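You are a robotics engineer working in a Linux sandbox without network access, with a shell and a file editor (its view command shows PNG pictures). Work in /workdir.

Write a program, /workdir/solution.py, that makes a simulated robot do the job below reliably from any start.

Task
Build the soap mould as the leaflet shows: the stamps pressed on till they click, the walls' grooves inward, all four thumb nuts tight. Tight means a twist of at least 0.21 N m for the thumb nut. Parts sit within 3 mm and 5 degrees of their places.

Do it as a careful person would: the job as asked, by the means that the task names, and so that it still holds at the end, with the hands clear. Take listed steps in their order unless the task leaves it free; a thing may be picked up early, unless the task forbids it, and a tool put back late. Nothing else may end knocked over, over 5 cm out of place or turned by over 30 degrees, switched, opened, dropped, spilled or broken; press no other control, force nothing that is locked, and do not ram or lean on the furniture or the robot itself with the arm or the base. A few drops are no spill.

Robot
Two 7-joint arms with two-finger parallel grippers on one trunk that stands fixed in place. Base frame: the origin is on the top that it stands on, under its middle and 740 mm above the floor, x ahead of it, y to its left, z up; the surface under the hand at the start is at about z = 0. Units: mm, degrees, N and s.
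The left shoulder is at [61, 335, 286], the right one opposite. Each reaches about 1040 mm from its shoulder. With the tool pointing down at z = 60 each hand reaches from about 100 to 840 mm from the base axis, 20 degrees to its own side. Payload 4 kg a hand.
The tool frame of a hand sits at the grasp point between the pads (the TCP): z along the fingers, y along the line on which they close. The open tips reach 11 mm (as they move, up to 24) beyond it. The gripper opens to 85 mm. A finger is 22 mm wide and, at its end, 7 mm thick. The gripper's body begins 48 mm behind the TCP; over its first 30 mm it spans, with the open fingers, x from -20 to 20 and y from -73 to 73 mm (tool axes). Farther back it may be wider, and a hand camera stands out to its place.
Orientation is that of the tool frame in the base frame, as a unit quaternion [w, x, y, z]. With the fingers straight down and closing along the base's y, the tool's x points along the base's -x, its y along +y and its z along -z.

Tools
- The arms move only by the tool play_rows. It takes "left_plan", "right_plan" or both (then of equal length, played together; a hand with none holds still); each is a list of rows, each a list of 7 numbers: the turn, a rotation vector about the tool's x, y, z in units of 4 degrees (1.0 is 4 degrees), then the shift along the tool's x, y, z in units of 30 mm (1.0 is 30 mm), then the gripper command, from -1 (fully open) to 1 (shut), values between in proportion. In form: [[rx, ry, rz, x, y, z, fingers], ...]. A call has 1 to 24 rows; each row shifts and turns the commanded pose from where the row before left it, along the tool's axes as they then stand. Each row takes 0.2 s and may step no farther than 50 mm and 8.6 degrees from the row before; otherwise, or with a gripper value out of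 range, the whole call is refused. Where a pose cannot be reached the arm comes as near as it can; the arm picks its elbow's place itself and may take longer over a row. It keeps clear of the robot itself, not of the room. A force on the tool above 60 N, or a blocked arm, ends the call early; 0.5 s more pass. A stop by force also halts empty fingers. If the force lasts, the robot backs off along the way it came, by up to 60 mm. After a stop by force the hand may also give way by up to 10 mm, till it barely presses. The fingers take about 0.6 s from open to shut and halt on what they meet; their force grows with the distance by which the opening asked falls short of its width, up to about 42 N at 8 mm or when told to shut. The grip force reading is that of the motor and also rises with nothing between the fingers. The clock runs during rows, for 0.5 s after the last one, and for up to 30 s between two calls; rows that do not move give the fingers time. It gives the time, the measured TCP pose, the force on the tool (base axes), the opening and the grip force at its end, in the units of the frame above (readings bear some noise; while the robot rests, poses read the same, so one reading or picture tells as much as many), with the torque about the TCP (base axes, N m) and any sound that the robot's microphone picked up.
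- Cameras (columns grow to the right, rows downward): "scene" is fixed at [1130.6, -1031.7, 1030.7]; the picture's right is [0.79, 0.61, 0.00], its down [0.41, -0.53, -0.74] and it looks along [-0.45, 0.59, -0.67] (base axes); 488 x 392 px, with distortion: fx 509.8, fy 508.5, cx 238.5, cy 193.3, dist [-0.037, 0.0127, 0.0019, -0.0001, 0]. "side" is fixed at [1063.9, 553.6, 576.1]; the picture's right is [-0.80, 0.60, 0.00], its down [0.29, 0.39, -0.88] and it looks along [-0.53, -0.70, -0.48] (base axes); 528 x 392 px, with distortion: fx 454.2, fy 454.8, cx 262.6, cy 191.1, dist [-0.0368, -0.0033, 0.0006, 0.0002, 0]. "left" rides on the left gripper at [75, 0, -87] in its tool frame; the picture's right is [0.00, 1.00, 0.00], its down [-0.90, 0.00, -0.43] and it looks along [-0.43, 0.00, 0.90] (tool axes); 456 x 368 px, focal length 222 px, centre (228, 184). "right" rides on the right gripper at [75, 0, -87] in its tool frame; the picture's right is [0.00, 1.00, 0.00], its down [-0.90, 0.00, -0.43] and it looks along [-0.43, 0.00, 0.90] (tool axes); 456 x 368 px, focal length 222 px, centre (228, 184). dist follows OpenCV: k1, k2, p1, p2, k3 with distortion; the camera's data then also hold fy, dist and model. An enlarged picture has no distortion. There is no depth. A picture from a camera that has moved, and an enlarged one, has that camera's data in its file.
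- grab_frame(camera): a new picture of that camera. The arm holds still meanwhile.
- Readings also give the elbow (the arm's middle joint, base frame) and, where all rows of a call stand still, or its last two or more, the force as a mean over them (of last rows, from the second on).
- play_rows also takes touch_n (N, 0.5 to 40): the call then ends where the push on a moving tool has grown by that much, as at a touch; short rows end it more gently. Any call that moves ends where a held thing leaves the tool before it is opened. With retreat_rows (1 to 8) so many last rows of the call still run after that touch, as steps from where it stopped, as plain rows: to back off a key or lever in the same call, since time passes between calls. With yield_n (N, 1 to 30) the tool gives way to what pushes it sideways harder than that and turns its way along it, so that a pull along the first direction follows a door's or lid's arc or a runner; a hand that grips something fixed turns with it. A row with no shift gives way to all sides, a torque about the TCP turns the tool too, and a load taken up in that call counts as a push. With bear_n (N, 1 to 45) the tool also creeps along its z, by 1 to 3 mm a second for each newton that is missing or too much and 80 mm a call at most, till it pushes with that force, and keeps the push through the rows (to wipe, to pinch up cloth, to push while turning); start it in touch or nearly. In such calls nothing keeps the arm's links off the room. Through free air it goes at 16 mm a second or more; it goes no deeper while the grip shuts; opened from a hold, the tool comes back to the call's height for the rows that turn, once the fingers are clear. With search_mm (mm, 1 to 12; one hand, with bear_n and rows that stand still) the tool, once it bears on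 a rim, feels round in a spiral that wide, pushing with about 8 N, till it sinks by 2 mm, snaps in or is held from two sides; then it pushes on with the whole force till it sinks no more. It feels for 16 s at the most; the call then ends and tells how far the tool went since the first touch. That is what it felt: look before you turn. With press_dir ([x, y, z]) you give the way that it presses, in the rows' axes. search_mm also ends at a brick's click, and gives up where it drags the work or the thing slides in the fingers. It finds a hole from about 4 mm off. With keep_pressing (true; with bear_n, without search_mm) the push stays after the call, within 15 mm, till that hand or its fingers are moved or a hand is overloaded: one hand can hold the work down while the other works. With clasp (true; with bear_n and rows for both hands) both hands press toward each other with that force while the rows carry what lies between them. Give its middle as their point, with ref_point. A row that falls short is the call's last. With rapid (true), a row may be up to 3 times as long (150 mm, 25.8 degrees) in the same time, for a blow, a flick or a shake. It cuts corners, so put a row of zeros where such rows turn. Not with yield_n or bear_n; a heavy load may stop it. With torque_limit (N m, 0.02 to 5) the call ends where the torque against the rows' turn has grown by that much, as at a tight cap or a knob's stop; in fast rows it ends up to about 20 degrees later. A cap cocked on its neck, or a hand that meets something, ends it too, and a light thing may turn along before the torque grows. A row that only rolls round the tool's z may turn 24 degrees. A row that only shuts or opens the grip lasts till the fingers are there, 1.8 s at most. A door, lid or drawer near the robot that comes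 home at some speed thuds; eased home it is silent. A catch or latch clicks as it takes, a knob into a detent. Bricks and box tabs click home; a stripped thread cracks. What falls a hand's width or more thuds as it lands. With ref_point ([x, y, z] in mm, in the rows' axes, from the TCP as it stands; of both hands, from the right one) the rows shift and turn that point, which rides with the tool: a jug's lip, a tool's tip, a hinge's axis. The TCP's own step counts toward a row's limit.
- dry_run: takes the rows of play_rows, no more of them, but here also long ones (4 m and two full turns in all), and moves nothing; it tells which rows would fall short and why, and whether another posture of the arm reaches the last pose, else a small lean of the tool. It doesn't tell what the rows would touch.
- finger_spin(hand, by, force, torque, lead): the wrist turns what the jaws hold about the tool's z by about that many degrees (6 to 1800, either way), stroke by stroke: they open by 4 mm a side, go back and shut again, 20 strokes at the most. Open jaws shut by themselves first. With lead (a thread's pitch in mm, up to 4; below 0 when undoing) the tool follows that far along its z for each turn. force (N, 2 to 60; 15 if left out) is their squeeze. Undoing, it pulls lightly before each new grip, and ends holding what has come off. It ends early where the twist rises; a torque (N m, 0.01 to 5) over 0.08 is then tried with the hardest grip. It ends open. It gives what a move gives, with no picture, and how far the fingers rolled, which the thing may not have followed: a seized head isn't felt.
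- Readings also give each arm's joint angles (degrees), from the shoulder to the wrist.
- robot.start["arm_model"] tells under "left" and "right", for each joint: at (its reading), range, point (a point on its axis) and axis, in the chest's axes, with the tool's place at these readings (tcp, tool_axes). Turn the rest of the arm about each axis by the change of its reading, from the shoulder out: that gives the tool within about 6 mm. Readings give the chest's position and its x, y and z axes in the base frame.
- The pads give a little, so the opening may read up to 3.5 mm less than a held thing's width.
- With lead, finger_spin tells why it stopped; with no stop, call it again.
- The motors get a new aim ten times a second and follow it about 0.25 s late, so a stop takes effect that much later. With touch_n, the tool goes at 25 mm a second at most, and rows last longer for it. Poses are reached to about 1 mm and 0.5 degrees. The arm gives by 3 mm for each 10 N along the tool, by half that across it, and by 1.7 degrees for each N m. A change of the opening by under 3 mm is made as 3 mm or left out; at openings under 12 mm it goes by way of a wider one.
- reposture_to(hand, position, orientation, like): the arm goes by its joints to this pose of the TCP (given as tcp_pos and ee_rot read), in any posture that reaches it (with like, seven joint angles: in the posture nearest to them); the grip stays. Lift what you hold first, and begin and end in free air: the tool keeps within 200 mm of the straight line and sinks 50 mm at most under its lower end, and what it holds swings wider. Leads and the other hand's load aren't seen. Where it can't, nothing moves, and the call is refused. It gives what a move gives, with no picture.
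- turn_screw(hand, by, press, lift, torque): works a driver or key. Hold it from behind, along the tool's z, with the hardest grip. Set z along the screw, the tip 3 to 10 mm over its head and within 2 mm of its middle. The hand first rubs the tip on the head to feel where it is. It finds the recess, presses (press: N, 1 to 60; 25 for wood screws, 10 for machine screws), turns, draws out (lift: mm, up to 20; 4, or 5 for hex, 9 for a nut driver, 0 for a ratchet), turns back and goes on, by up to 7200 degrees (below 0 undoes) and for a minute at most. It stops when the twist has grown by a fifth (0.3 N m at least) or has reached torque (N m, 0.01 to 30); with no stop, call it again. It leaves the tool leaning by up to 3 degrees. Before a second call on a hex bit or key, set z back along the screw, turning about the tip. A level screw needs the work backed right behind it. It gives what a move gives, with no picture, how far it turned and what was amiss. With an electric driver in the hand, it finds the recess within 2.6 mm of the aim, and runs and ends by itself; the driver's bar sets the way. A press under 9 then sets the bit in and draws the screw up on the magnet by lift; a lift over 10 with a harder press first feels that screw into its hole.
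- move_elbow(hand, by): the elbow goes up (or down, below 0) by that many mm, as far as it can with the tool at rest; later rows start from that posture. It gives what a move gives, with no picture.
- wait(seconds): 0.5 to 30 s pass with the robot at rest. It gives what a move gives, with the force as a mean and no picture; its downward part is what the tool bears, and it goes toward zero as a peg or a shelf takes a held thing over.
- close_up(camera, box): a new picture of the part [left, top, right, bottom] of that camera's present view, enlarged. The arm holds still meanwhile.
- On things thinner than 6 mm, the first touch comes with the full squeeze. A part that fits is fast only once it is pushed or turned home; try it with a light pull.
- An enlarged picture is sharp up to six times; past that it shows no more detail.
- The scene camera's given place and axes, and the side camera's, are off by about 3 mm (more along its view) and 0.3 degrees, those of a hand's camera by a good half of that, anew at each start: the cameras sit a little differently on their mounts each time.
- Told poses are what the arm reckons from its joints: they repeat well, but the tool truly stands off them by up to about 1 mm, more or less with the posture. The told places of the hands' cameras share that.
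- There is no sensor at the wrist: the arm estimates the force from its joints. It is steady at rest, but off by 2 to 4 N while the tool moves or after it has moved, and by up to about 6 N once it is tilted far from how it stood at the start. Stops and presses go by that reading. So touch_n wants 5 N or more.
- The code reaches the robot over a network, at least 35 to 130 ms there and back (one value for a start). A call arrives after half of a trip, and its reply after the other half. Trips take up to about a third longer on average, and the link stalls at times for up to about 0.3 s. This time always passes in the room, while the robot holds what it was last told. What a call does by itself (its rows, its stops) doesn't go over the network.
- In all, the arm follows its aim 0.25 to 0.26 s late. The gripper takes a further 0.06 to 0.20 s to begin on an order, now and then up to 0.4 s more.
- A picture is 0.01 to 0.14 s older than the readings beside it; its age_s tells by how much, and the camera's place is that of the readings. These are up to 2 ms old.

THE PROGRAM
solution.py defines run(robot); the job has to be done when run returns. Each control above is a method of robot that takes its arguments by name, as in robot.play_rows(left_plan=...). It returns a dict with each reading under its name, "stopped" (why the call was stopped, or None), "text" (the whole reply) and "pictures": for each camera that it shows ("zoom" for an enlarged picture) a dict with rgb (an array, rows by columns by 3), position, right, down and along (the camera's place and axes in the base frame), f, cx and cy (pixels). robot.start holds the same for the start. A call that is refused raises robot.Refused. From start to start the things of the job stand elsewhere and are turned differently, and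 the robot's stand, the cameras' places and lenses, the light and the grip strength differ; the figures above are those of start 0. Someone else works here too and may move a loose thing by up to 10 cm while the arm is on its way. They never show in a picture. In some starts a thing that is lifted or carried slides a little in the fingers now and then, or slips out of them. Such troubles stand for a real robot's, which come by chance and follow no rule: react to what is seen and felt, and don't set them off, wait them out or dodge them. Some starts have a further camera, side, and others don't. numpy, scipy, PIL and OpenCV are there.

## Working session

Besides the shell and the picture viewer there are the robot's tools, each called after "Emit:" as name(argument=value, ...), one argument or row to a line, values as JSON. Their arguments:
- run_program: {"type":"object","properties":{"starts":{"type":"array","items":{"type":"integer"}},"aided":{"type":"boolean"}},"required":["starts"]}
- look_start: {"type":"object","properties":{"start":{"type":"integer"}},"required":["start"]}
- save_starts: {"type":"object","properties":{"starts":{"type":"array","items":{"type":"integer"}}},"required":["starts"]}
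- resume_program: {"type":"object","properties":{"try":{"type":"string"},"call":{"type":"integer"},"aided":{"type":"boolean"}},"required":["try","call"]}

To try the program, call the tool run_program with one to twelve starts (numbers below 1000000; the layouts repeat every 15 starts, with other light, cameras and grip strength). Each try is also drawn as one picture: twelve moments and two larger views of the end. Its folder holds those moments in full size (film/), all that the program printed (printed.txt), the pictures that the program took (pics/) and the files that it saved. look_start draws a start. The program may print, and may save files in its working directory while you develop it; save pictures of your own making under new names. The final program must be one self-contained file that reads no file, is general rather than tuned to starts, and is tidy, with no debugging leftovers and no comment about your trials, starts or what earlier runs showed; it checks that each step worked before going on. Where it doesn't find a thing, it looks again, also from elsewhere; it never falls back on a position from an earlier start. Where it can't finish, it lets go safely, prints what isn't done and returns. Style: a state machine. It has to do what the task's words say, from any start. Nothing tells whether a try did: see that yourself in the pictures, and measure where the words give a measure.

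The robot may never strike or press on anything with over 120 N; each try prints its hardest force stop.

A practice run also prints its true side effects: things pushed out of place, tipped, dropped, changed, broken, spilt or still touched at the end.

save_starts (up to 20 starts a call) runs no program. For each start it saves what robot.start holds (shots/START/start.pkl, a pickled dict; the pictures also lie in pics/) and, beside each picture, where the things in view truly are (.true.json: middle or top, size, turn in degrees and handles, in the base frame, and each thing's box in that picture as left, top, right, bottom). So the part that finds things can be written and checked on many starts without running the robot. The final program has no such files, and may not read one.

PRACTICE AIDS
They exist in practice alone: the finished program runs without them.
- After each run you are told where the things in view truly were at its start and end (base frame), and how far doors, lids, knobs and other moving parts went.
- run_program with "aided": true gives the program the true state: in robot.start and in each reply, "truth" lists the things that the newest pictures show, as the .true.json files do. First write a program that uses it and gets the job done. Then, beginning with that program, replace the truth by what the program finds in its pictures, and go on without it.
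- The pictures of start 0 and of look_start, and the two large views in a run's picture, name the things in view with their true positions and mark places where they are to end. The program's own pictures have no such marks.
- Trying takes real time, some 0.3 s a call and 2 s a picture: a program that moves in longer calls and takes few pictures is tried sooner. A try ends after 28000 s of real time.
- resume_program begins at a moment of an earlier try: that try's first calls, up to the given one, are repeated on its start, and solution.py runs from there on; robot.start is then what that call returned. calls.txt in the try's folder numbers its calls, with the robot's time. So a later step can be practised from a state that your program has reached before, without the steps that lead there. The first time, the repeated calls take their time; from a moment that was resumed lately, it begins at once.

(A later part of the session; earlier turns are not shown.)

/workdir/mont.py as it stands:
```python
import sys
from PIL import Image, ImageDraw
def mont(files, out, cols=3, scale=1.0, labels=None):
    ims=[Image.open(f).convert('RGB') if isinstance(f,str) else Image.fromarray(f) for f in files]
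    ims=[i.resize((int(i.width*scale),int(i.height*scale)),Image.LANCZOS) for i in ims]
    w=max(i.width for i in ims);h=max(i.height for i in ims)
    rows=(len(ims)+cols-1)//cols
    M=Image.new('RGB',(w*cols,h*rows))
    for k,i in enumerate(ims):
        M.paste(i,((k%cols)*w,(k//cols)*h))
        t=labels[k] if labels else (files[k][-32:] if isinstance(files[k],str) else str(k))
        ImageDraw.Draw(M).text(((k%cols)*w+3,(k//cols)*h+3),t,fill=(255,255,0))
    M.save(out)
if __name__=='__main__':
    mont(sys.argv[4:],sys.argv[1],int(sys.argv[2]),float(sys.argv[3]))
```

Emit:
run_program(
  starts=[74,75,76,77,78,79,80,81,82,83,84,85],
)

```text
start 74: the program ran to its end; ended at 2566 s after 1026 calls; force stops 0; side effects: none; picture: runs/025_start74/film.png
truly, at the start (base frame, mm): soap mould base middle [407.0, -69.0, 60.0], turned 83.0 degrees; long mould wall middle [360.0, -453.0, 37.0], turned 176.0 degrees; short mould wall middle [380.0, -299.0, 37.0], turned 173.0 degrees; long mould wall middle [387.0, -364.0, 37.0], turned 173.0 degrees; short mould wall middle [387.0, -244.0, 37.0], turned 173.0 degrees; long divider middle [431.0, 99.0, 35.0], turned 173.0 degrees; cross divider middle [436.0, 139.0, 35.0], turned 173.0 degrees; clamp bar middle [447.0, 228.0, 30.0], turned 173.0 degrees; cross divider middle [441.0, 179.0, 35.0], turned 173.0 degrees; clamp bar middle [455.0, 292.0, 30.0], turned 173.0 degrees; lavender soap stamp middle [400.0, -411.0, 20.0], turned -4.0 degrees; mint soap stamp middle [611.0, -309.0, 6.0], turned -124.0 degrees; honey soap stamp middle [611.0, -179.0, 20.0], turned 51.0 degrees; honey soap stamp middle [605.0, -60.0, 20.0], turned 34.0 degrees; mint soap stamp middle [587.0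, -428.0, 15.0], turned -164.0 degrees; lavender soap stamp middle [505.0, -307.0, 20.0], turned 55.0 degrees
truly, at the end (base frame, mm): soap mould base middle [409.0, -68.0, 60.0], turned 83.0 degrees; long mould wall middle [494.0, -79.0, 54.0], turned 82.0 degrees; short mould wall middle [420.0, 20.0, 55.0], turned 173.0 degrees; long mould wall middle [323.0, -57.0, 54.0], turned -97.0 degrees; short mould wall middle [398.0, -155.0, 55.0], turned -7.0 degrees; long divider middle [409.0, -68.0, 53.0], turned 83.0 degrees; cross divider middle [406.0, -95.0, 53.0], turned 173.0 degrees; clamp bar middle [395.0, -175.0, 83.0], turned 173.0 degrees; cross divider middle [413.0, -39.0, 53.0], turned 173.0 degrees; clamp bar middle [422.0, 40.0, 83.0], turned 173.0 degrees; lavender soap stamp middle [440.0, -128.0, 38.0], turned -6.0 degrees; mint soap stamp middle [370.0, -63.0, 38.0], turned 125.0 degrees; honey soap stamp middle [363.0, -118.0, 38.0], turned -3.0 degrees; honey soap stamp middle [454.0, -17.0, 38.0], turned 121.0 degrees; mint soap stamp middle [447.0, -73.0, 38.0], turned -38.0 degrees; lavender soap stamp middle [377.0, -7.0, 38.0], turned -33.0 degrees
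Setback: the mint stamp left the fingers.
Setback: the thumb nut left the fingers.
Setback: the thumb nut left the fingers.
The mould is built.

start 75: the program ran to its end; ended at 2608 s after 1077 calls; force stops 0; side effects: none; picture: runs/025_start75/film.png
truly, at the start (base frame, mm): soap mould base middle [432.0, -137.0, 60.0], turned 81.0 degrees; long mould wall middle [335.0, -512.0, 37.0], turned 6.0 degrees; short mould wall middle [399.0, -367.0, 37.0], turned 171.0 degrees; long mould wall middle [349.0, -408.0, 37.0], turned -7.0 degrees; short mould wall middle [408.0, -312.0, 37.0], turned 171.0 degrees; long divider middle [460.0, 30.0, 35.0], turned 171.0 degrees; cross divider middle [466.0, 70.0, 35.0], turned 171.0 degrees; clamp bar middle [479.0, 159.0, 30.0], turned 171.0 degrees; cross divider middle [472.0, 109.0, 35.0], turned 171.0 degrees; clamp bar middle [489.0, 222.0, 30.0], turned 171.0 degrees; lavender soap stamp middle [502.0, -554.0, 13.0], turned 168.0 degrees; mint soap stamp middle [665.0, -99.0, 15.0], turned -166.0 degrees; honey soap stamp middle [641.0, -267.0, 15.0], turned -93.0 degrees; honey soap stamp middle [591.0, 52.0, 20.0], turned 46.0 degrees; mint soap stamp middle [632.0, -333.0, 14.0], turned -111.0 degrees; lavender soap stamp middle [573.0, -543.0, 20.0], turned 53.0 degrees
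truly, at the end (base frame, mm): soap mould base middle [433.0, -137.0, 60.0], turned 81.0 degrees; long mould wall middle [347.0, -124.0, 54.0], turned -99.0 degrees; short mould wall middle [446.0, -49.0, 55.0], turned 171.0 degrees; long mould wall middle [518.0, -150.0, 54.0], turned 81.0 degrees; short mould wall middle [420.0, -224.0, 55.0], turned -9.0 degrees; long divider middle [433.0, -137.0, 53.0], turned -99.0 degrees; cross divider middle [437.0, -110.0, 53.0], turned 171.0 degrees; clamp bar middle [417.0, -244.0, 83.0], turned -9.0 degrees; cross divider middle [430.0, -164.0, 53.0], turned 171.0 degrees; clamp bar middle [450.0, -30.0, 83.0], turned 171.0 degrees; lavender soap stamp middle [464.0, -199.0, 38.0], turned 136.0 degrees; mint soap stamp middle [395.0, -132.0, 38.0], turned -38.0 degrees; honey soap stamp middle [386.0, -187.0, 38.0], turned -82.0 degrees; honey soap stamp middle [480.0, -88.0, 38.0], turned 95.0 degrees; mint soap stamp middle [472.0, -143.0, 38.0], turned -9.0 degrees; lavender soap stamp middle [403.0, -76.0, 38.0], turned 103.0 degrees
Setback: the long wall left the fingers.
Setback: the short wall is not where it was.
Setback: the clamp bar left the fingers.
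The mould is built.

start 76: the program ran to its end; ended at 2522 s after 1000 calls; force stops 0; side effects: none; picture: runs/025_start76/film.png
truly, at the start (base frame, mm): soap mould base middle [492.0, 32.0, 60.0], turned 100.0 degrees; long mould wall middle [610.0, -402.0, 11.0], turned -171.0 degrees; short mould wall middle [556.0, -250.0, 37.0], turned -172.0 degrees; long mould wall middle [637.0, -286.0, 37.0], turned 12.0 degrees; short mould wall middle [525.0, -141.0, 37.0], turned -170.0 degrees; long divider middle [465.0, 200.0, 35.0], turned -170.0 degrees; cross divider middle [458.0, 239.0, 35.0], turned -170.0 degrees; clamp bar middle [442.0, 328.0, 30.0], turned -170.0 degrees; cross divider middle [451.0, 279.0, 35.0], turned -170.0 degrees; clamp bar middle [431.0, 391.0, 30.0], turned -170.0 degrees; lavender soap stamp middle [649.0, -140.0, 20.0], turned 104.0 degrees; mint soap stamp middle [707.0, -133.0, 20.0], turned 100.0 degrees; honey soap stamp middle [639.0, -2.0, 20.0], turned 100.0 degrees; honey soap stamp middle [715.0, 9.0, 20.0], turned -168.0 degrees; mint soap stamp middle [714.0, -73.0, 20.0], turned -19.0 degrees; lavender soap stamp middle [696.0, -212.0, 20.0], turned 17.0 degrees
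truly, at the end (base frame, mm): soap mould base middle [494.0, 32.0, 60.0], turned 100.0 degrees; long mould wall middle [408.0, 17.0, 54.0], turned -80.0 degrees; short mould wall middle [508.0, -55.0, 55.0], turned 9.0 degrees; long mould wall middle [579.0, 46.0, 54.0], turned 100.0 degrees; short mould wall middle [478.0, 118.0, 55.0], turned -170.0 degrees; long divider middle [492.0, 31.0, 53.0], turned 100.0 degrees; cross divider middle [497.0, 4.0, 53.0], turned 10.0 degrees; clamp bar middle [475.0, 138.0, 83.0], turned -171.0 degrees; cross divider middle [488.0, 60.0, 53.0], turned 10.0 degrees; clamp bar middle [512.0, -74.0, 83.0], turned -170.0 degrees; lavender soap stamp middle [446.0, 81.0, 38.0], turned -131.0 degrees; mint soap stamp middle [532.0, 39.0, 38.0], turned -106.0 degrees; honey soap stamp middle [465.0, -30.0, 38.0], turned -172.0 degrees; honey soap stamp middle [523.0, 94.0, 38.0], turned -71.0 degrees; mint soap stamp middle [456.0, 26.0, 38.0], turned 54.0 degrees; lavender soap stamp middle [542.0, -16.0, 38.0], turned -93.0 degrees
Setback: the mint stamp is not where it was.
Setback: the long wall left the fingers.
Setback: the short wall left the fingers.
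The mould is built.

start 77: the program ran to its end; ended at 1484 s after 825 calls; force stops 0; side effects: none; picture: runs/025_start77/film.png
truly, at the start (base frame, mm): soap mould base middle [485.0, 6.0, 60.0], turned 89.0 degrees; long mould wall middle [499.0, -404.0, 33.0], turned -20.0 degrees; short mould wall middle [484.0, -226.0, 37.0], turned 179.0 degrees; long mould wall middle [506.0, -293.0, 37.0], turned -2.0 degrees; short mould wall middle [485.0, -170.0, 37.0], turned 179.0 degrees; long divider middle [489.0, 176.0, 35.0], turned 179.0 degrees; cross divider middle [490.0, 216.0, 35.0], turned 179.0 degrees; clamp bar middle [491.0, 306.0, 30.0], turned 179.0 degrees; cross divider middle [490.0, 256.0, 35.0], turned 179.0 degrees; clamp bar middle [491.0, 370.0, 30.0], turned 179.0 degrees; lavender soap stamp middle [632.0, -120.0, 20.0], turned 56.0 degrees; mint soap stamp middle [689.0, -305.0, 20.0], turned -176.0 degrees; honey soap stamp middle [696.0, -85.0, 20.0], turned 170.0 degrees; honey soap stamp middle [667.0, -1.0, 20.0], turned 89.0 degrees; mint soap stamp middle [677.0, -244.0, 20.0], turned -162.0 degrees; lavender soap stamp middle [614.0, -178.0, 20.0], turned -157.0 degrees
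truly, at the end (base frame, mm): soap mould base middle [488.0, 8.0, 60.0], turned 89.0 degrees; long mould wall middle [402.0, 9.0, 55.0], turned -91.0 degrees; short mould wall middle [494.0, 96.0, 77.0], turned -179.0 degrees; long mould wall middle [575.0, 6.0, 55.0], turned 89.0 degrees; short mould wall middle [495.0, -87.0, 77.0], turned 2.0 degrees; long divider middle [500.0, 1.0, 52.0], turned 92.0 degrees; cross divider middle [490.0, 216.0, 35.0], turned 179.0 degrees; clamp bar middle [491.0, 306.0, 30.0], turned 179.0 degrees; cross divider middle [490.0, 256.0, 35.0], turned 179.0 degrees; clamp bar middle [491.0, 370.0, 30.0], turned 179.0 degrees; lavender soap stamp middle [526.0, -49.0, 38.0], turned 89.0 degrees; mint soap stamp middle [527.0, 7.0, 38.0], turned -22.0 degrees; honey soap stamp middle [448.0, -48.0, 38.0], turned -56.0 degrees; honey soap stamp middle [527.0, 63.0, 38.0], turned 33.0 degrees; mint soap stamp middle [449.0, 8.0, 38.0], turned -118.0 degrees; lavender soap stamp middle [449.0, 64.0, 38.0], turned -59.0 degrees
Setback: the long divider does not sit right.
Setback: the long divider is not where it was.
Setback: no long divider is in sight.
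Setback: no long divider is in sight.
Setback: no long divider is in sight.
Setback: the long divider is not where it was.
Setback: the long divider does not go in.
Setback: the long divider is not where it was.
Setback: no long divider is in sight.
Not done: 1 of 1, long divider.
Not done: 2 of 2, cross divider.
Not done: 2 of 2, clamp bar.
Not done: 4 of 4, thumb nut.

start 78: the program ran to its end; ended at 2091 s after 817 calls; force stops 0; side effects: none; picture: runs/025_start78/film.png
truly, at the start (base frame, mm): soap mould base middle [483.0, -17.0, 60.0], turned 96.0 degrees; long mould wall middle [475.0, -425.0, 34.0], turned -20.0 degrees; short mould wall middle [509.0, -248.0, 37.0], turned -174.0 degrees; long mould wall middle [423.0, -293.0, 37.0], turned -171.0 degrees; short mould wall middle [503.0, -192.0, 37.0], turned -174.0 degrees; long divider middle [467.0, 152.0, 35.0], turned -174.0 degrees; cross divider middle [463.0, 192.0, 35.0], turned -174.0 degrees; clamp bar middle [454.0, 281.0, 30.0], turned -174.0 degrees; cross divider middle [459.0, 232.0, 35.0], turned -174.0 degrees; clamp bar middle [447.0, 345.0, 30.0], turned -174.0 degrees; lavender soap stamp middle [724.0, -334.0, 20.0], turned 9.0 degrees; mint soap stamp middle [612.0, 96.0, 20.0], turned 29.0 degrees; honey soap stamp middle [674.0, 48.0, 20.0], turned 83.0 degrees; honey soap stamp middle [661.0, -51.0, 20.0], turned -93.0 degrees; mint soap stamp middle [645.0, -156.0, 20.0], turned 16.0 degrees; lavender soap stamp middle [605.0, -302.0, 20.0], turned 119.0 degrees
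truly, at the end (base frame, mm): soap mould base middle [484.0, -17.0, 60.0], turned 96.0 degrees; long mould wall middle [571.0, -7.0, 54.0], turned 96.0 degrees; short mould wall middle [493.0, -105.0, 55.0], turned 6.0 degrees; long mould wall middle [398.0, -26.0, 54.0], turned -84.0 degrees; short mould wall middle [475.0, 71.0, 55.0], turned -174.0 degrees; long divider middle [485.0, -17.0, 53.0], turned -84.0 degrees; cross divider middle [488.0, -45.0, 53.0], turned 6.0 degrees; clamp bar middle [473.0, 90.0, 83.0], turned -174.0 degrees; cross divider middle [481.0, 11.0, 53.0], turned 6.0 degrees; clamp bar middle [496.0, -124.0, 83.0], turned -174.0 degrees; lavender soap stamp middle [529.0, -68.0, 38.0], turned -76.0 degrees; mint soap stamp middle [445.0, -21.0, 38.0], turned -26.0 degrees; honey soap stamp middle [451.0, -77.0, 38.0], turned 160.0 degrees; honey soap stamp middle [517.0, 43.0, 38.0], turned -84.0 degrees; mint soap stamp middle [523.0, -13.0, 38.0], turned 129.0 degrees; lavender soap stamp middle [439.0, 35.0, 38.0], turned -149.0 degrees
The mould is built.

start 79: the program ran to its end; ended at 2137 s after 828 calls; force stops 0; side effects: none; picture: runs/025_start79/film.png
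truly, at the start (base frame, mm): soap mould base middle [481.0, -49.0, 60.0], turned 104.0 degrees; long mould wall middle [615.0, -402.0, 37.0], turned 12.0 degrees; short mould wall middle [537.0, -274.0, 37.0], turned -166.0 degrees; long mould wall middle [567.0, -332.0, 37.0], turned -166.0 degrees; short mould wall middle [524.0, -219.0, 37.0], turned -166.0 degrees; long divider middle [443.0, 117.0, 35.0], turned -166.0 degrees; cross divider middle [433.0, 156.0, 35.0], turned -166.0 degrees; clamp bar middle [412.0, 243.0, 30.0], turned -166.0 degrees; cross divider middle [424.0, 195.0, 35.0], turned -166.0 degrees; clamp bar middle [397.0, 305.0, 30.0], turned -166.0 degrees; lavender soap stamp middle [676.0, -163.0, 20.0], turned -76.0 degrees; mint soap stamp middle [742.0, -170.0, 15.0], turned 104.0 degrees; honey soap stamp middle [645.0, -94.0, 20.0], turned -82.0 degrees; honey soap stamp middle [656.0, 8.0, 20.0], turned 100.0 degrees; mint soap stamp middle [699.0, -203.0, 20.0], turned -161.0 degrees; lavender soap stamp middle [720.0, -264.0, 20.0], turned 104.0 degrees
truly, at the end (base frame, mm): soap mould base middle [482.0, -48.0, 60.0], turned 104.0 degrees; long mould wall middle [565.0, -29.0, 54.0], turned 104.0 degrees; short mould wall middle [502.0, -134.0, 55.0], turned 13.0 degrees; long mould wall middle [398.0, -68.0, 54.0], turned -77.0 degrees; short mould wall middle [460.0, 37.0, 55.0], turned -167.0 degrees; long divider middle [481.0, -48.0, 53.0], turned -76.0 degrees; cross divider middle [489.0, -76.0, 53.0], turned 13.0 degrees; clamp bar middle [506.0, -153.0, 83.0], turned -166.0 degrees; cross divider middle [475.0, -21.0, 53.0], turned 13.0 degrees; clamp bar middle [456.0, 56.0, 83.0], turned 13.0 degrees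; lavender soap stamp middle [533.0, -93.0, 38.0], turned -160.0 degrees; mint soap stamp middle [519.0, -39.0, 38.0], turned -165.0 degrees; honey soap stamp middle [457.0, -112.0, 38.0], turned 175.0 degrees; honey soap stamp middle [506.0, 15.0, 38.0], turned 100.0 degrees; mint soap stamp middle [444.0, -57.0, 38.0], turned -97.0 degrees; lavender soap stamp middle [430.0, -3.0, 38.0], turned -164.0 degrees
The mould is built.

start 80: the program ran to its end; ended at 2556 s after 1048 calls; force stops 0; side effects: none; picture: runs/025_start80/film.png
truly, at the start (base frame, mm): soap mould base middle [469.0, 17.0, 60.0], turned 85.0 degrees; long mould wall middle [377.0, -363.0, 37.0], turned 8.0 degrees; short mould wall middle [398.0, -233.0, 37.0], turned 177.0 degrees; long mould wall middle [458.0, -279.0, 37.0], turned 175.0 degrees; short mould wall middle [454.0, -159.0, 37.0], turned 175.0 degrees; long divider middle [487.0, 186.0, 35.0], turned 175.0 degrees; cross divider middle [491.0, 226.0, 35.0], turned 175.0 degrees; clamp bar middle [500.0, 315.0, 30.0], turned 175.0 degrees; cross divider middle [495.0, 265.0, 35.0], turned 175.0 degrees; clamp bar middle [506.0, 379.0, 30.0], turned 175.0 degrees; lavender soap stamp middle [629.0, -402.0, 13.0], turned -61.0 degrees; mint soap stamp middle [625.0, -171.0, 20.0], turned -173.0 degrees; honey soap stamp middle [700.0, 79.0, 15.0], turned -128.0 degrees; honey soap stamp middle [719.0, 220.0, 13.0], turned -46.0 degrees; mint soap stamp middle [681.0, -282.0, 6.0], turned -20.0 degrees; lavender soap stamp middle [681.0, -138.0, 14.0], turned -132.0 degrees
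truly, at the end (base frame, mm): soap mould base middle [469.0, 17.0, 60.0], turned 84.0 degrees; long mould wall middle [555.0, 8.0, 54.0], turned 85.0 degrees; short mould wall middle [461.0, -72.0, 55.0], turned -6.0 degrees; long mould wall middle [383.0, 25.0, 54.0], turned -96.0 degrees; short mould wall middle [477.0, 104.0, 55.0], turned 174.0 degrees; long divider middle [469.0, 16.0, 53.0], turned -96.0 degrees; cross divider middle [472.0, 44.0, 53.0], turned 174.0 degrees; clamp bar middle [480.0, 124.0, 83.0], turned 175.0 degrees; cross divider middle [466.0, -12.0, 53.0], turned 174.0 degrees; clamp bar middle [458.0, -91.0, 83.0], turned 174.0 degrees; lavender soap stamp middle [436.0, 76.0, 38.0], turned 24.0 degrees; mint soap stamp middle [508.0, 13.0, 38.0], turned 131.0 degrees; honey soap stamp middle [425.0, -35.0, 38.0], turned 115.0 degrees; honey soap stamp middle [514.0, 68.0, 38.0], turned -163.0 degrees; mint soap stamp middle [430.0, 21.0, 38.0], turned 56.0 degrees; lavender soap stamp middle [502.0, -43.0, 38.0], turned -125.0 degrees
Setback: the lavender stamp is not where it was.
Setback: the short wall left the fingers.
Setback: the clamp bar left the fingers.
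The mould is built.

start 81: the program ran to its end; ended at 2338 s after 921 calls; force stops 0; side effects: none; picture: runs/025_start81/film.png
truly, at the start (base frame, mm): soap mould base middle [483.0, -39.0, 60.0], turned 105.0 degrees; long mould wall middle [570.0, -400.0, 37.0], turned -171.0 degrees; short mould wall middle [544.0, -263.0, 37.0], turned -165.0 degrees; long mould wall middle [575.0, -320.0, 37.0], turned -165.0 degrees; short mould wall middle [530.0, -208.0, 37.0], turned -165.0 degrees; long divider middle [442.0, 126.0, 35.0], turned -165.0 degrees; cross divider middle [431.0, 165.0, 35.0], turned -165.0 degrees; clamp bar middle [408.0, 252.0, 30.0], turned -165.0 degrees; cross divider middle [421.0, 204.0, 35.0], turned -165.0 degrees; clamp bar middle [392.0, 314.0, 30.0], turned -165.0 degrees; lavender soap stamp middle [772.0, -358.0, 20.0], turned -9.0 degrees; mint soap stamp middle [722.0, -170.0, 20.0], turned -17.0 degrees; honey soap stamp middle [721.0, -60.0, 15.0], turned 94.0 degrees; honey soap stamp middle [641.0, 251.0, 14.0], turned 172.0 degrees; mint soap stamp middle [658.0, -146.0, 20.0], turned 132.0 degrees; lavender soap stamp middle [773.0, -229.0, 6.0], turned -173.0 degrees
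truly, at the end (base frame, mm): soap mould base middle [485.0, -39.0, 60.0], turned 105.0 degrees; long mould wall middle [402.0, -62.0, 54.0], turned -75.0 degrees; short mould wall middle [508.0, -125.0, 55.0], turned 15.0 degrees; long mould wall middle [569.0, -17.0, 54.0], turned 105.0 degrees; short mould wall middle [463.0, 45.0, 55.0], turned -165.0 degrees; long divider middle [486.0, -39.0, 53.0], turned 105.0 degrees; cross divider middle [479.0, -13.0, 53.0], turned 15.0 degrees; clamp bar middle [458.0, 66.0, 83.0], turned -165.0 degrees; cross divider middle [493.0, -66.0, 53.0], turned 15.0 degrees; clamp bar middle [512.0, -143.0, 83.0], turned 15.0 degrees; lavender soap stamp middle [537.0, -83.0, 38.0], turned -31.0 degrees; mint soap stamp middle [523.0, -29.0, 38.0], turned -106.0 degrees; honey soap stamp middle [462.0, -103.0, 38.0], turned -17.0 degrees; honey soap stamp middle [508.0, 25.0, 38.0], turned 57.0 degrees; mint soap stamp middle [447.0, -49.0, 38.0], turned 175.0 degrees; lavender soap stamp middle [433.0, 5.0, 38.0], turned -119.0 degrees
Setback: the long divider leaves no room for the fingers.
The mould is built.

start 82: the program ran to its end; ended at 2219 s after 833 calls; force stops 0; side effects: none; picture: runs/025_start82/film.png
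truly, at the start (base frame, mm): soap mould base middle [448.0, -34.0, 60.0], turned 78.0 degrees; long mould wall middle [393.0, -436.0, 35.0], turned -157.0 degrees; short mould wall middle [402.0, -262.0, 37.0], turned 168.0 degrees; long mould wall middle [404.0, -327.0, 37.0], turned 168.0 degrees; short mould wall middle [414.0, -207.0, 37.0], turned 168.0 degrees; long divider middle [484.0, 132.0, 35.0], turned 168.0 degrees; cross divider middle [492.0, 171.0, 35.0], turned 168.0 degrees; clamp bar middle [510.0, 259.0, 30.0], turned 168.0 degrees; cross divider middle [500.0, 210.0, 35.0], turned 168.0 degrees; clamp bar middle [523.0, 322.0, 30.0], turned 168.0 degrees; lavender soap stamp middle [601.0, -396.0, 15.0], turned -163.0 degrees; mint soap stamp middle [599.0, -185.0, 20.0], turned -43.0 degrees; honey soap stamp middle [602.0, 113.0, 20.0], turned -19.0 degrees; honey soap stamp middle [617.0, -130.0, 20.0], turned -110.0 degrees; mint soap stamp middle [649.0, -215.0, 6.0], turned -103.0 degrees; lavender soap stamp middle [676.0, -39.0, 14.0], turned 43.0 degrees
truly, at the end (base frame, mm): soap mould base middle [449.0, -33.0, 60.0], turned 78.0 degrees; long mould wall middle [364.0, -16.0, 54.0], turned -102.0 degrees; short mould wall middle [431.0, -120.0, 55.0], turned -12.0 degrees; long mould wall middle [533.0, -52.0, 54.0], turned 78.0 degrees; short mould wall middle [467.0, 53.0, 55.0], turned 168.0 degrees; long divider middle [449.0, -34.0, 53.0], turned 78.0 degrees; cross divider middle [444.0, -62.0, 53.0], turned 168.0 degrees; clamp bar middle [470.0, 73.0, 83.0], turned 168.0 degrees; cross divider middle [454.0, -7.0, 53.0], turned 168.0 degrees; clamp bar middle [427.0, -139.0, 83.0], turned 168.0 degrees; lavender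 soap stamp middle [422.0, 30.0, 38.0], turned -37.0 degrees; mint soap stamp middle [411.0, -25.0, 38.0], turned 45.0 degrees; honey soap stamp middle [499.0, 14.0, 38.0], turned -38.0 degrees; honey soap stamp middle [399.0, -80.0, 38.0], turned 35.0 degrees; mint soap stamp middle [487.0, -41.0, 38.0], turned -45.0 degrees; lavender soap stamp middle [476.0, -96.0, 38.0], turned 18.0 degrees
The mould is built.

start 83: the program ran to its end; ended at 2224 s after 861 calls; force stops 0; side effects: none; picture: runs/025_start83/film.png
truly, at the start (base frame, mm): soap mould base middle [369.0, -7.0, 60.0], turned 135.0 degrees; long mould wall middle [674.0, -291.0, 20.0], turned 65.0 degrees; short mould wall middle [533.0, -170.0, 37.0], turned -135.0 degrees; long mould wall middle [589.0, -205.0, 37.0], turned -135.0 degrees; short mould wall middle [543.0, -110.0, 37.0], turned -135.0 degrees; long divider middle [250.0, 115.0, 35.0], turned -135.0 degrees; cross divider middle [222.0, 143.0, 35.0], turned -135.0 degrees; clamp bar middle [159.0, 207.0, 30.0], turned -135.0 degrees; cross divider middle [194.0, 172.0, 35.0], turned -135.0 degrees; clamp bar middle [114.0, 253.0, 30.0], turned -135.0 degrees; lavender soap stamp middle [730.0, -113.0, 20.0], turned 135.0 degrees; mint soap stamp middle [627.0, 9.0, 20.0], turned -89.0 degrees; honey soap stamp middle [630.0, -86.0, 20.0], turned 53.0 degrees; honey soap stamp middle [282.0, 245.0, 20.0], turned 171.0 degrees; mint soap stamp middle [591.0, 71.0, 20.0], turned -80.0 degrees; lavender soap stamp middle [743.0, -59.0, 13.0], turned -172.0 degrees
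truly, at the end (base frame, mm): soap mould base middle [369.0, -7.0, 60.0], turned 134.0 degrees; long mould wall middle [431.0, 53.0, 54.0], turned 134.0 degrees; short mould wall middle [431.0, -70.0, 55.0], turned 44.0 degrees; long mould wall middle [307.0, -67.0, 54.0], turned -46.0 degrees; short mould wall middle [308.0, 57.0, 55.0], turned -136.0 degrees; long divider middle [369.0, -7.0, 53.0], turned -46.0 degrees; cross divider middle [389.0, -26.0, 53.0], turned -136.0 degrees; clamp bar middle [445.0, -85.0, 83.0], turned -136.0 degrees; cross divider middle [350.0, 13.0, 53.0], turned -136.0 degrees; clamp bar middle [294.0, 70.0, 83.0], turned 44.0 degrees; lavender soap stamp middle [302.0, 6.0, 38.0], turned 57.0 degrees; mint soap stamp middle [341.0, -34.0, 38.0], turned 120.0 degrees; honey soap stamp middle [381.0, -74.0, 38.0], turned -31.0 degrees; honey soap stamp middle [358.0, 60.0, 38.0], turned 35.0 degrees; mint soap stamp middle [397.0, 20.0, 38.0], turned -171.0 degrees; lavender soap stamp middle [436.0, -20.0, 38.0], turned 89.0 degrees
The mould is built.

start 84: the program ran to its end; ended at 2263 s after 880 calls; force stops 0; side effects: none; picture: runs/025_start84/film.png
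truly, at the start (base frame, mm): soap mould base middle [413.0, -35.0, 60.0], turned 140.0 degrees; long mould wall middle [700.0, -250.0, 37.0], turned -130.0 degrees; short mould wall middle [593.0, -182.0, 37.0], turned -130.0 degrees; long mould wall middle [609.0, -269.0, 37.0], turned 41.0 degrees; short mould wall middle [807.0, -223.0, 6.0], turned -130.0 degrees; long divider middle [284.0, 74.0, 35.0], turned -130.0 degrees; cross divider middle [253.0, 100.0, 35.0], turned -130.0 degrees; clamp bar middle [183.0, 157.0, 30.0], turned -130.0 degrees; cross divider middle [222.0, 125.0, 35.0], turned -130.0 degrees; clamp bar middle [134.0, 198.0, 30.0], turned -130.0 degrees; lavender soap stamp middle [817.0, -77.0, 14.0], turned 176.0 degrees; mint soap stamp middle [599.0, 50.0, 20.0], turned -122.0 degrees; honey soap stamp middle [564.0, 171.0, 6.0], turned -164.0 degrees; honey soap stamp middle [394.0, 272.0, 15.0], turned -43.0 degrees; mint soap stamp middle [667.0, -92.0, 20.0], turned 123.0 degrees; lavender soap stamp middle [708.0, -22.0, 20.0], turned -125.0 degrees
truly, at the end (base frame, mm): soap mould base middle [415.0, -36.0, 60.0], turned 141.0 degrees; long mould wall middle [360.0, -102.0, 54.0], turned -39.0 degrees; short mould wall middle [346.0, 21.0, 55.0], turned -130.0 degrees; long mould wall middle [470.0, 31.0, 54.0], turned 141.0 degrees; short mould wall middle [484.0, -91.0, 55.0], turned 51.0 degrees; long divider middle [414.0, -36.0, 53.0], turned -39.0 degrees; cross divider middle [393.0, -18.0, 53.0], turned -130.0 degrees; clamp bar middle [498.0, -104.0, 83.0], turned 51.0 degrees; cross divider middle [436.0, -53.0, 53.0], turned -130.0 degrees; clamp bar middle [332.0, 33.0, 83.0], turned -129.0 degrees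; lavender soap stamp middle [347.0, -30.0, 38.0], turned -174.0 degrees; mint soap stamp middle [390.0, -66.0, 38.0], turned 69.0 degrees; honey soap stamp middle [397.0, 30.0, 38.0], turned 1.0 degrees; honey soap stamp middle [434.0, -101.0, 38.0], turned -163.0 degrees; mint soap stamp middle [440.0, -6.0, 38.0], turned -179.0 degrees; lavender soap stamp middle [483.0, -41.0, 38.0], turned -93.0 degrees
The mould is built.

start 85: the program ran to its end; ended at 2129 s after 828 calls; force stops 0; side effects: none; picture: runs/025_start85/film.png
truly, at the start (base frame, mm): soap mould base middle [432.0, -39.0, 60.0], turned 76.0 degrees; long mould wall middle [331.0, -469.0, 11.0], turned 160.0 degrees; short mould wall middle [379.0, -264.0, 37.0], turned 166.0 degrees; long mould wall middle [378.0, -330.0, 37.0], turned 166.0 degrees; short mould wall middle [392.0, -210.0, 37.0], turned 166.0 degrees; long divider middle [475.0, 126.0, 35.0], turned 166.0 degrees; cross divider middle [485.0, 165.0, 35.0], turned 166.0 degrees; clamp bar middle [506.0, 252.0, 30.0], turned 166.0 degrees; cross divider middle [494.0, 204.0, 35.0], turned 166.0 degrees; clamp bar middle [521.0, 314.0, 30.0], turned 166.0 degrees; lavender soap stamp middle [621.0, -225.0, 14.0], turned 91.0 degrees; mint soap stamp middle [603.0, -288.0, 14.0], turned -93.0 degrees; honey soap stamp middle [541.0, -285.0, 20.0], turned 38.0 degrees; honey soap stamp middle [625.0, -73.0, 20.0], turned 33.0 degrees; mint soap stamp middle [586.0, -351.0, 15.0], turned 42.0 degrees; lavender soap stamp middle [582.0, -158.0, 20.0], turned 34.0 degrees
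truly, at the end (base frame, mm): soap mould base middle [433.0, -38.0, 60.0], turned 76.0 degrees; long mould wall middle [349.0, -16.0, 54.0], turned -104.0 degrees; short mould wall middle [411.0, -123.0, 55.0], turned -14.0 degrees; long mould wall middle [516.0, -59.0, 54.0], turned 76.0 degrees; short mould wall middle [454.0, 48.0, 55.0], turned 166.0 degrees; long divider middle [432.0, -38.0, 53.0], turned 76.0 degrees; cross divider middle [439.0, -10.0, 53.0], turned 166.0 degrees; clamp bar middle [459.0, 68.0, 83.0], turned 166.0 degrees; cross divider middle [426.0, -65.0, 53.0], turned 166.0 degrees; clamp bar middle [407.0, -142.0, 83.0], turned 166.0 degrees; lavender soap stamp middle [408.0, 26.0, 38.0], turned -131.0 degrees; mint soap stamp middle [471.0, -47.0, 38.0], turned 32.0 degrees; honey soap stamp middle [484.0, 8.0, 38.0], turned 65.0 degrees; honey soap stamp middle [382.0, -83.0, 38.0], turned 112.0 degrees; mint soap stamp middle [395.0, -28.0, 38.0], turned 166.0 degrees; lavender soap stamp middle [457.0, -101.0, 38.0], turned 47.0 degrees
The mould is built.
```

```bash
cd /workdir; cp solution.py dev/solution_run025.py; rm -rf dev/src_run025; cp -r src dev/src_run025; ls runs/025_start77/pics | wc -l; ls runs/025_start77/pics | grep png | tr '\n' ' ' | cut -c1-3500; sed -n 400,470p runs/025_start77/calls.txt | tr '\n' ';'
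```

```text
592
000_left.png 000_right.png 000_scene.png 000_side.png 008_zoom.png 010_zoom.png 013_zoom.png 017_zoom.png 020_zoom.png 021_zoom.png 022_zoom.png 030_zoom.png 034_zoom.png 037_zoom.png 038_zoom.png 039_zoom.png 042_zoom.png 045_zoom.png 047_zoom.png 050_zoom.png 052_zoom.png 055_zoom.png 057_zoom.png 060_zoom.png 065_zoom.png 067_zoom.png 070_zoom.png 072_zoom.png 075_zoom.png 077_zoom.png 081_zoom.png 083_zoom.png 086_zoom.png 089_zoom.png 094_zoom.png 097_zoom.png 098_zoom.png 100_zoom.png 103_zoom.png 105_zoom.png 120_zoom.png 122_zoom.png 125_zoom.png 128_zoom.png 133_zoom.png 135_zoom.png 136_zoom.png 138_zoom.png 141_zoom.png 143_zoom.png 155_zoom.png 157_zoom.png 160_zoom.png 163_zoom.png 167_zoom.png 170_zoom.png 171_zoom.png 173_zoom.png 179_zoom.png 181_zoom.png 196_zoom.png 198_zoom.png 201_zoom.png 204_zoom.png 208_zoom.png 212_zoom.png 213_zoom.png 215_zoom.png 221_zoom.png 223_zoom.png 225_zoom.png 226_zoom.png 229_zoom.png 233_zoom.png 235_zoom.png 246_zoom.png 248_zoom.png 251_zoom.png 254_zoom.png 258_zoom.png 260_zoom.png 261_zoom.png 264_zoom.png 270_zoom.png 272_zoom.png 283_zoom.png 285_zoom.png 287_zoom.png 290_zoom.png 295_zoom.png 297_zoom.png 298_zoom.png 300_zoom.png 306_zoom.png 308_zoom.png 319_zoom.png 320_zoom.png 322_zoom.png 323_zoom.png 326_zoom.png 331_zoom.png 333_zoom.png 334_zoom.png 336_zoom.png 342_zoom.png 349_zoom.png 352_zoom.png 355_zoom.png 356_zoom.png 359_zoom.png 360_zoom.png 364_zoom.png 369_zoom.png 371_zoom.png 372_zoom.png 374_zoom.png 380_zoom.png 387_zoom.png 390_zoom.png 393_zoom.png 394_zoom.png 396_zoom.png 397_zoom.png 400_zoom.png 404_zoom.png 408_zoom.png 409_zoom.png 411_zoom.png 417_zoom.png 423_zoom.png 425_zoom.png 428_zoom.png 429_zoom.png 432_zoom.png 433_zoom.png 437_zoom.png 441_zoom.png 443_zoom.png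 444_zoom.png 446_zoom.png 452_zoom.png 459_zoom.png 461_zoom.png 464_zoom.png 466_zoom.png 469_zoom.png 473_zoom.png 475_zoom.png 476_zoom.png 478_zoom.png 482_zoom.png 488_zoom.png 490_zoom.png 499_zoom.png 501_zoom.png 503_zoom.png 506_zoom.png 508_zoom.png 510_zoom.png 512_zoom.png 514_zoom.png 518_zoom.png 520_zoom.png 522_zoom.png 524_zoom.png 526_zoom.png 528_zoom.png 532_zoom.png 534_zoom.png 543_zoom.png 545_zoom.png 547_zoom.png 549_zoom.png 551_zoom.png 553_zoom.png 555_zoom.png 557_zoom.png 563_zoom.png 565_zoom.png 567_zoom.png 569_zoom.png 571_zoom.png 573_zoom.png 583_zoom.png 585_zoom.png 587_zoom.png 589_zoom.png 591_zoom.png 593_zoom.png 595_zoom.png 597_zoom.png 601_zoom.png 603_zoom.png 605_zoom.png 607_zoom.png 609_zoom.png 611_zoom.png 622_zoom.png 624_zoom.png 626_zoom.png 628_zoom.png 630_zoom.png 632_zoom.png 634_zoom.png 636_zoom.png 640_zoom.png 642_zoom.png 644_zoom.png 646_zoom.png 649_zoom.png 651_zoom.png 660_zoom.png 662_zoom.png 664_zoom.png 666_zoom.png 668_zoom.png 670_zoom.png 675_zoom.png 677_zoom.png 679_zoom.png 681_zoom.png 683_zoom.png 685_zoom.png 687_zoom.png 689_zoom.png 692_zoom.png 694_zoom.png 704_zoom.png 706_zoom.png 708_zoom.png 710_zoom.png 712_zoom.png 714_zoom.png 718_zoom.png 720_zoom.png 722_zoom.png 724_zoom.png 726_zoom.png 728_zoom.png 730_zoom.png 732_zoom.png 736_zoom.png 738_zoom.png 741_zoom.png 747_zoom.png 749_zoom.png 750_zoom.png 752_zoom.png 755_zoom.png 757_zoom.png 758_zoom.png 760_zoom.png 763_zoom.png 765_zoom.png 766_zoom.png 768_zoom.png 771_zoom.png 773_zoom.png 774_zoom.png 776_zoom.png 777_zoom.png 782_zoom.png 784_zoom.png 786_zoom.png 787_zoom.png 789_zoom.png 806_zoom.png 808_zoom.png 810_zoom.png 8
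400 694.2 s play_rows;401 694.3 s close_up;402 696.0 s play_rows;403 697.8 s play_rows;404 699.6 s play_rows;405 701.4 s play_rows;406 702.7 s play_rows;407 702.8 s close_up;408 705.7 s play_rows;409 706.7 s play_rows;410 709.1 s play_rows;411 710.3 s play_rows;412 712.5 s play_rows;413 712.6 s close_up;414 716.2 s play_rows;415 716.3 s close_up;416 717.1 s play_rows;417 719.5 s play_rows;418 719.6 s close_up;419 722.8 s play_rows;420 722.9 s close_up;421 724.8 s play_rows;422 730.2 s play_rows;423 730.2 s close_up;424 732.8 s play_rows;425 734.0 s play_rows;426 735.8 s play_rows;427 735.8 s close_up;428 740.9 s play_rows;429 741.0 s close_up;430 742.0 s close_up;431 744.0 s play_rows;432 744.1 s close_up;433 746.4 s play_rows;434 747.8 s play_rows;435 747.8 s close_up;436 750.9 s play_rows;437 752.1 s play_rows;438 754.5 s play_rows;439 755.9 s play_rows;440 759.9 s play_rows;441 760.0 s close_up;442 764.6 s play_rows;443 764.6 s close_up;444 765.5 s play_rows;445 767.2 s play_rows;446 769.0 s play_rows;447 769.8 s play_rows;448 771.6 s play_rows;449 776.0 s play_rows;450 776.9 s play_rows;451 782.0 s play_rows;452 782.0 s close_up;453 784.6 s play_rows;454 784.7 s close_up;455 786.9 s play_rows;456 787.0 s close_up;457 789.6 s play_rows;458 789.7 s close_up;459 792.1 s play_rows;460 792.2 s close_up;461 794.8 s play_rows;462 794.8 s close_up;463 797.2 s play_rows;464 797.3 s close_up;465 799.9 s play_rows;466 800.0 s close_up;467 803.4 s play_rows;468 804.2 s play_rows;469 808.4 s play_rows;470 808.5 s close_up;
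```

View /workdir/runs/025_start77/film.png

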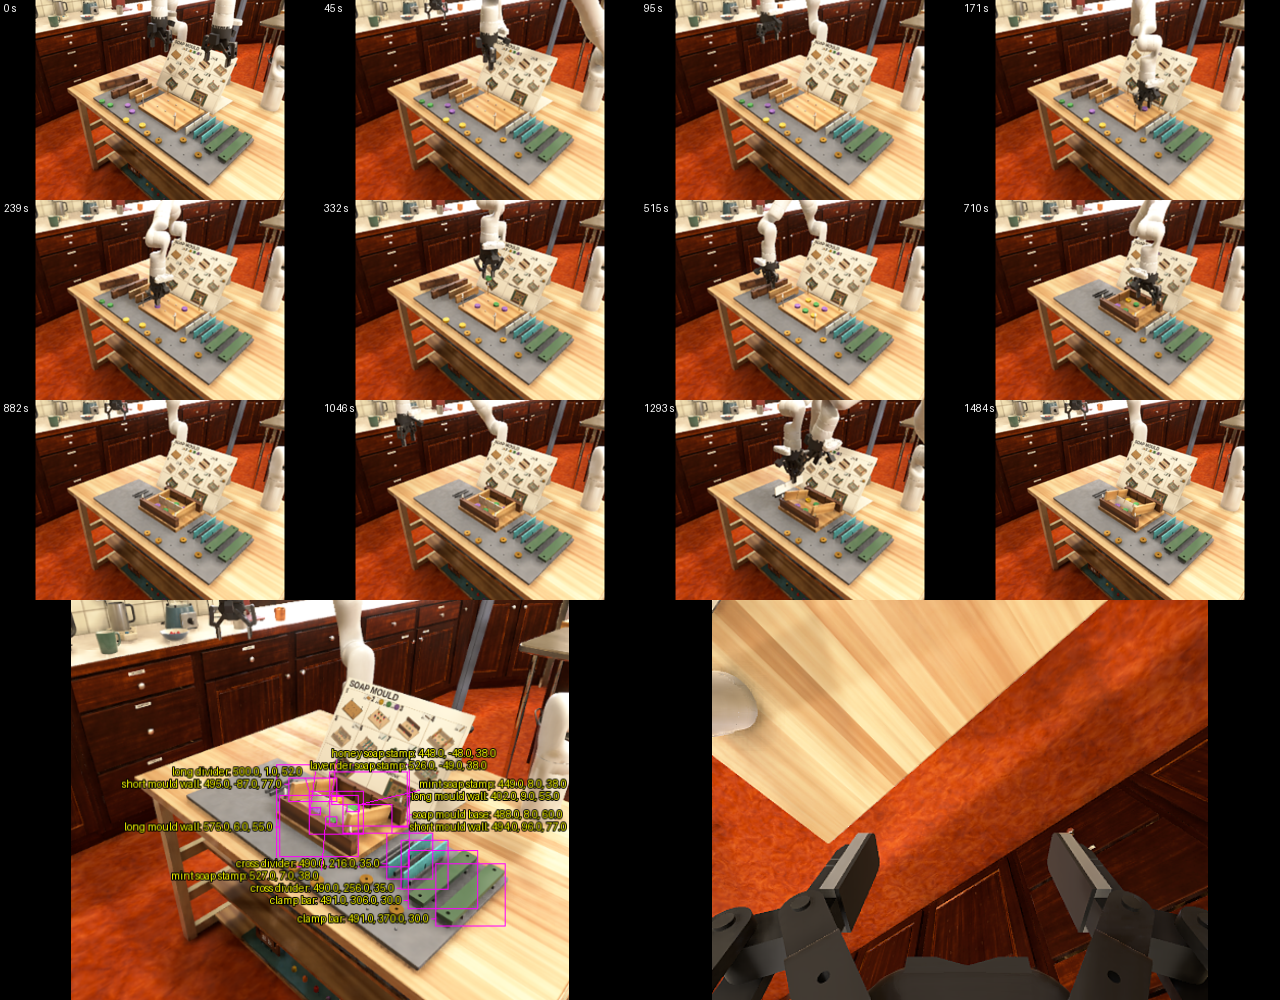

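```bash
cd /workdir; P=runs/025_start77/pics; python3 mont.py v/a.png 3 1.0 $P/{464,466,469,475,476,478,482,488,490}_zoom.png; cat $P/488_zoom.json
```

```text
{"position": [388.6, 7.9, 272.2], "right": [0.0044, 1.0, -0.001], "down": [0.9021, -0.0036, 0.4315], "along": [0.4314, -0.0028, -0.9022], "f": 526.7, "cx": 225.9, "cy": 196.8, "age_s": 0.022}
```

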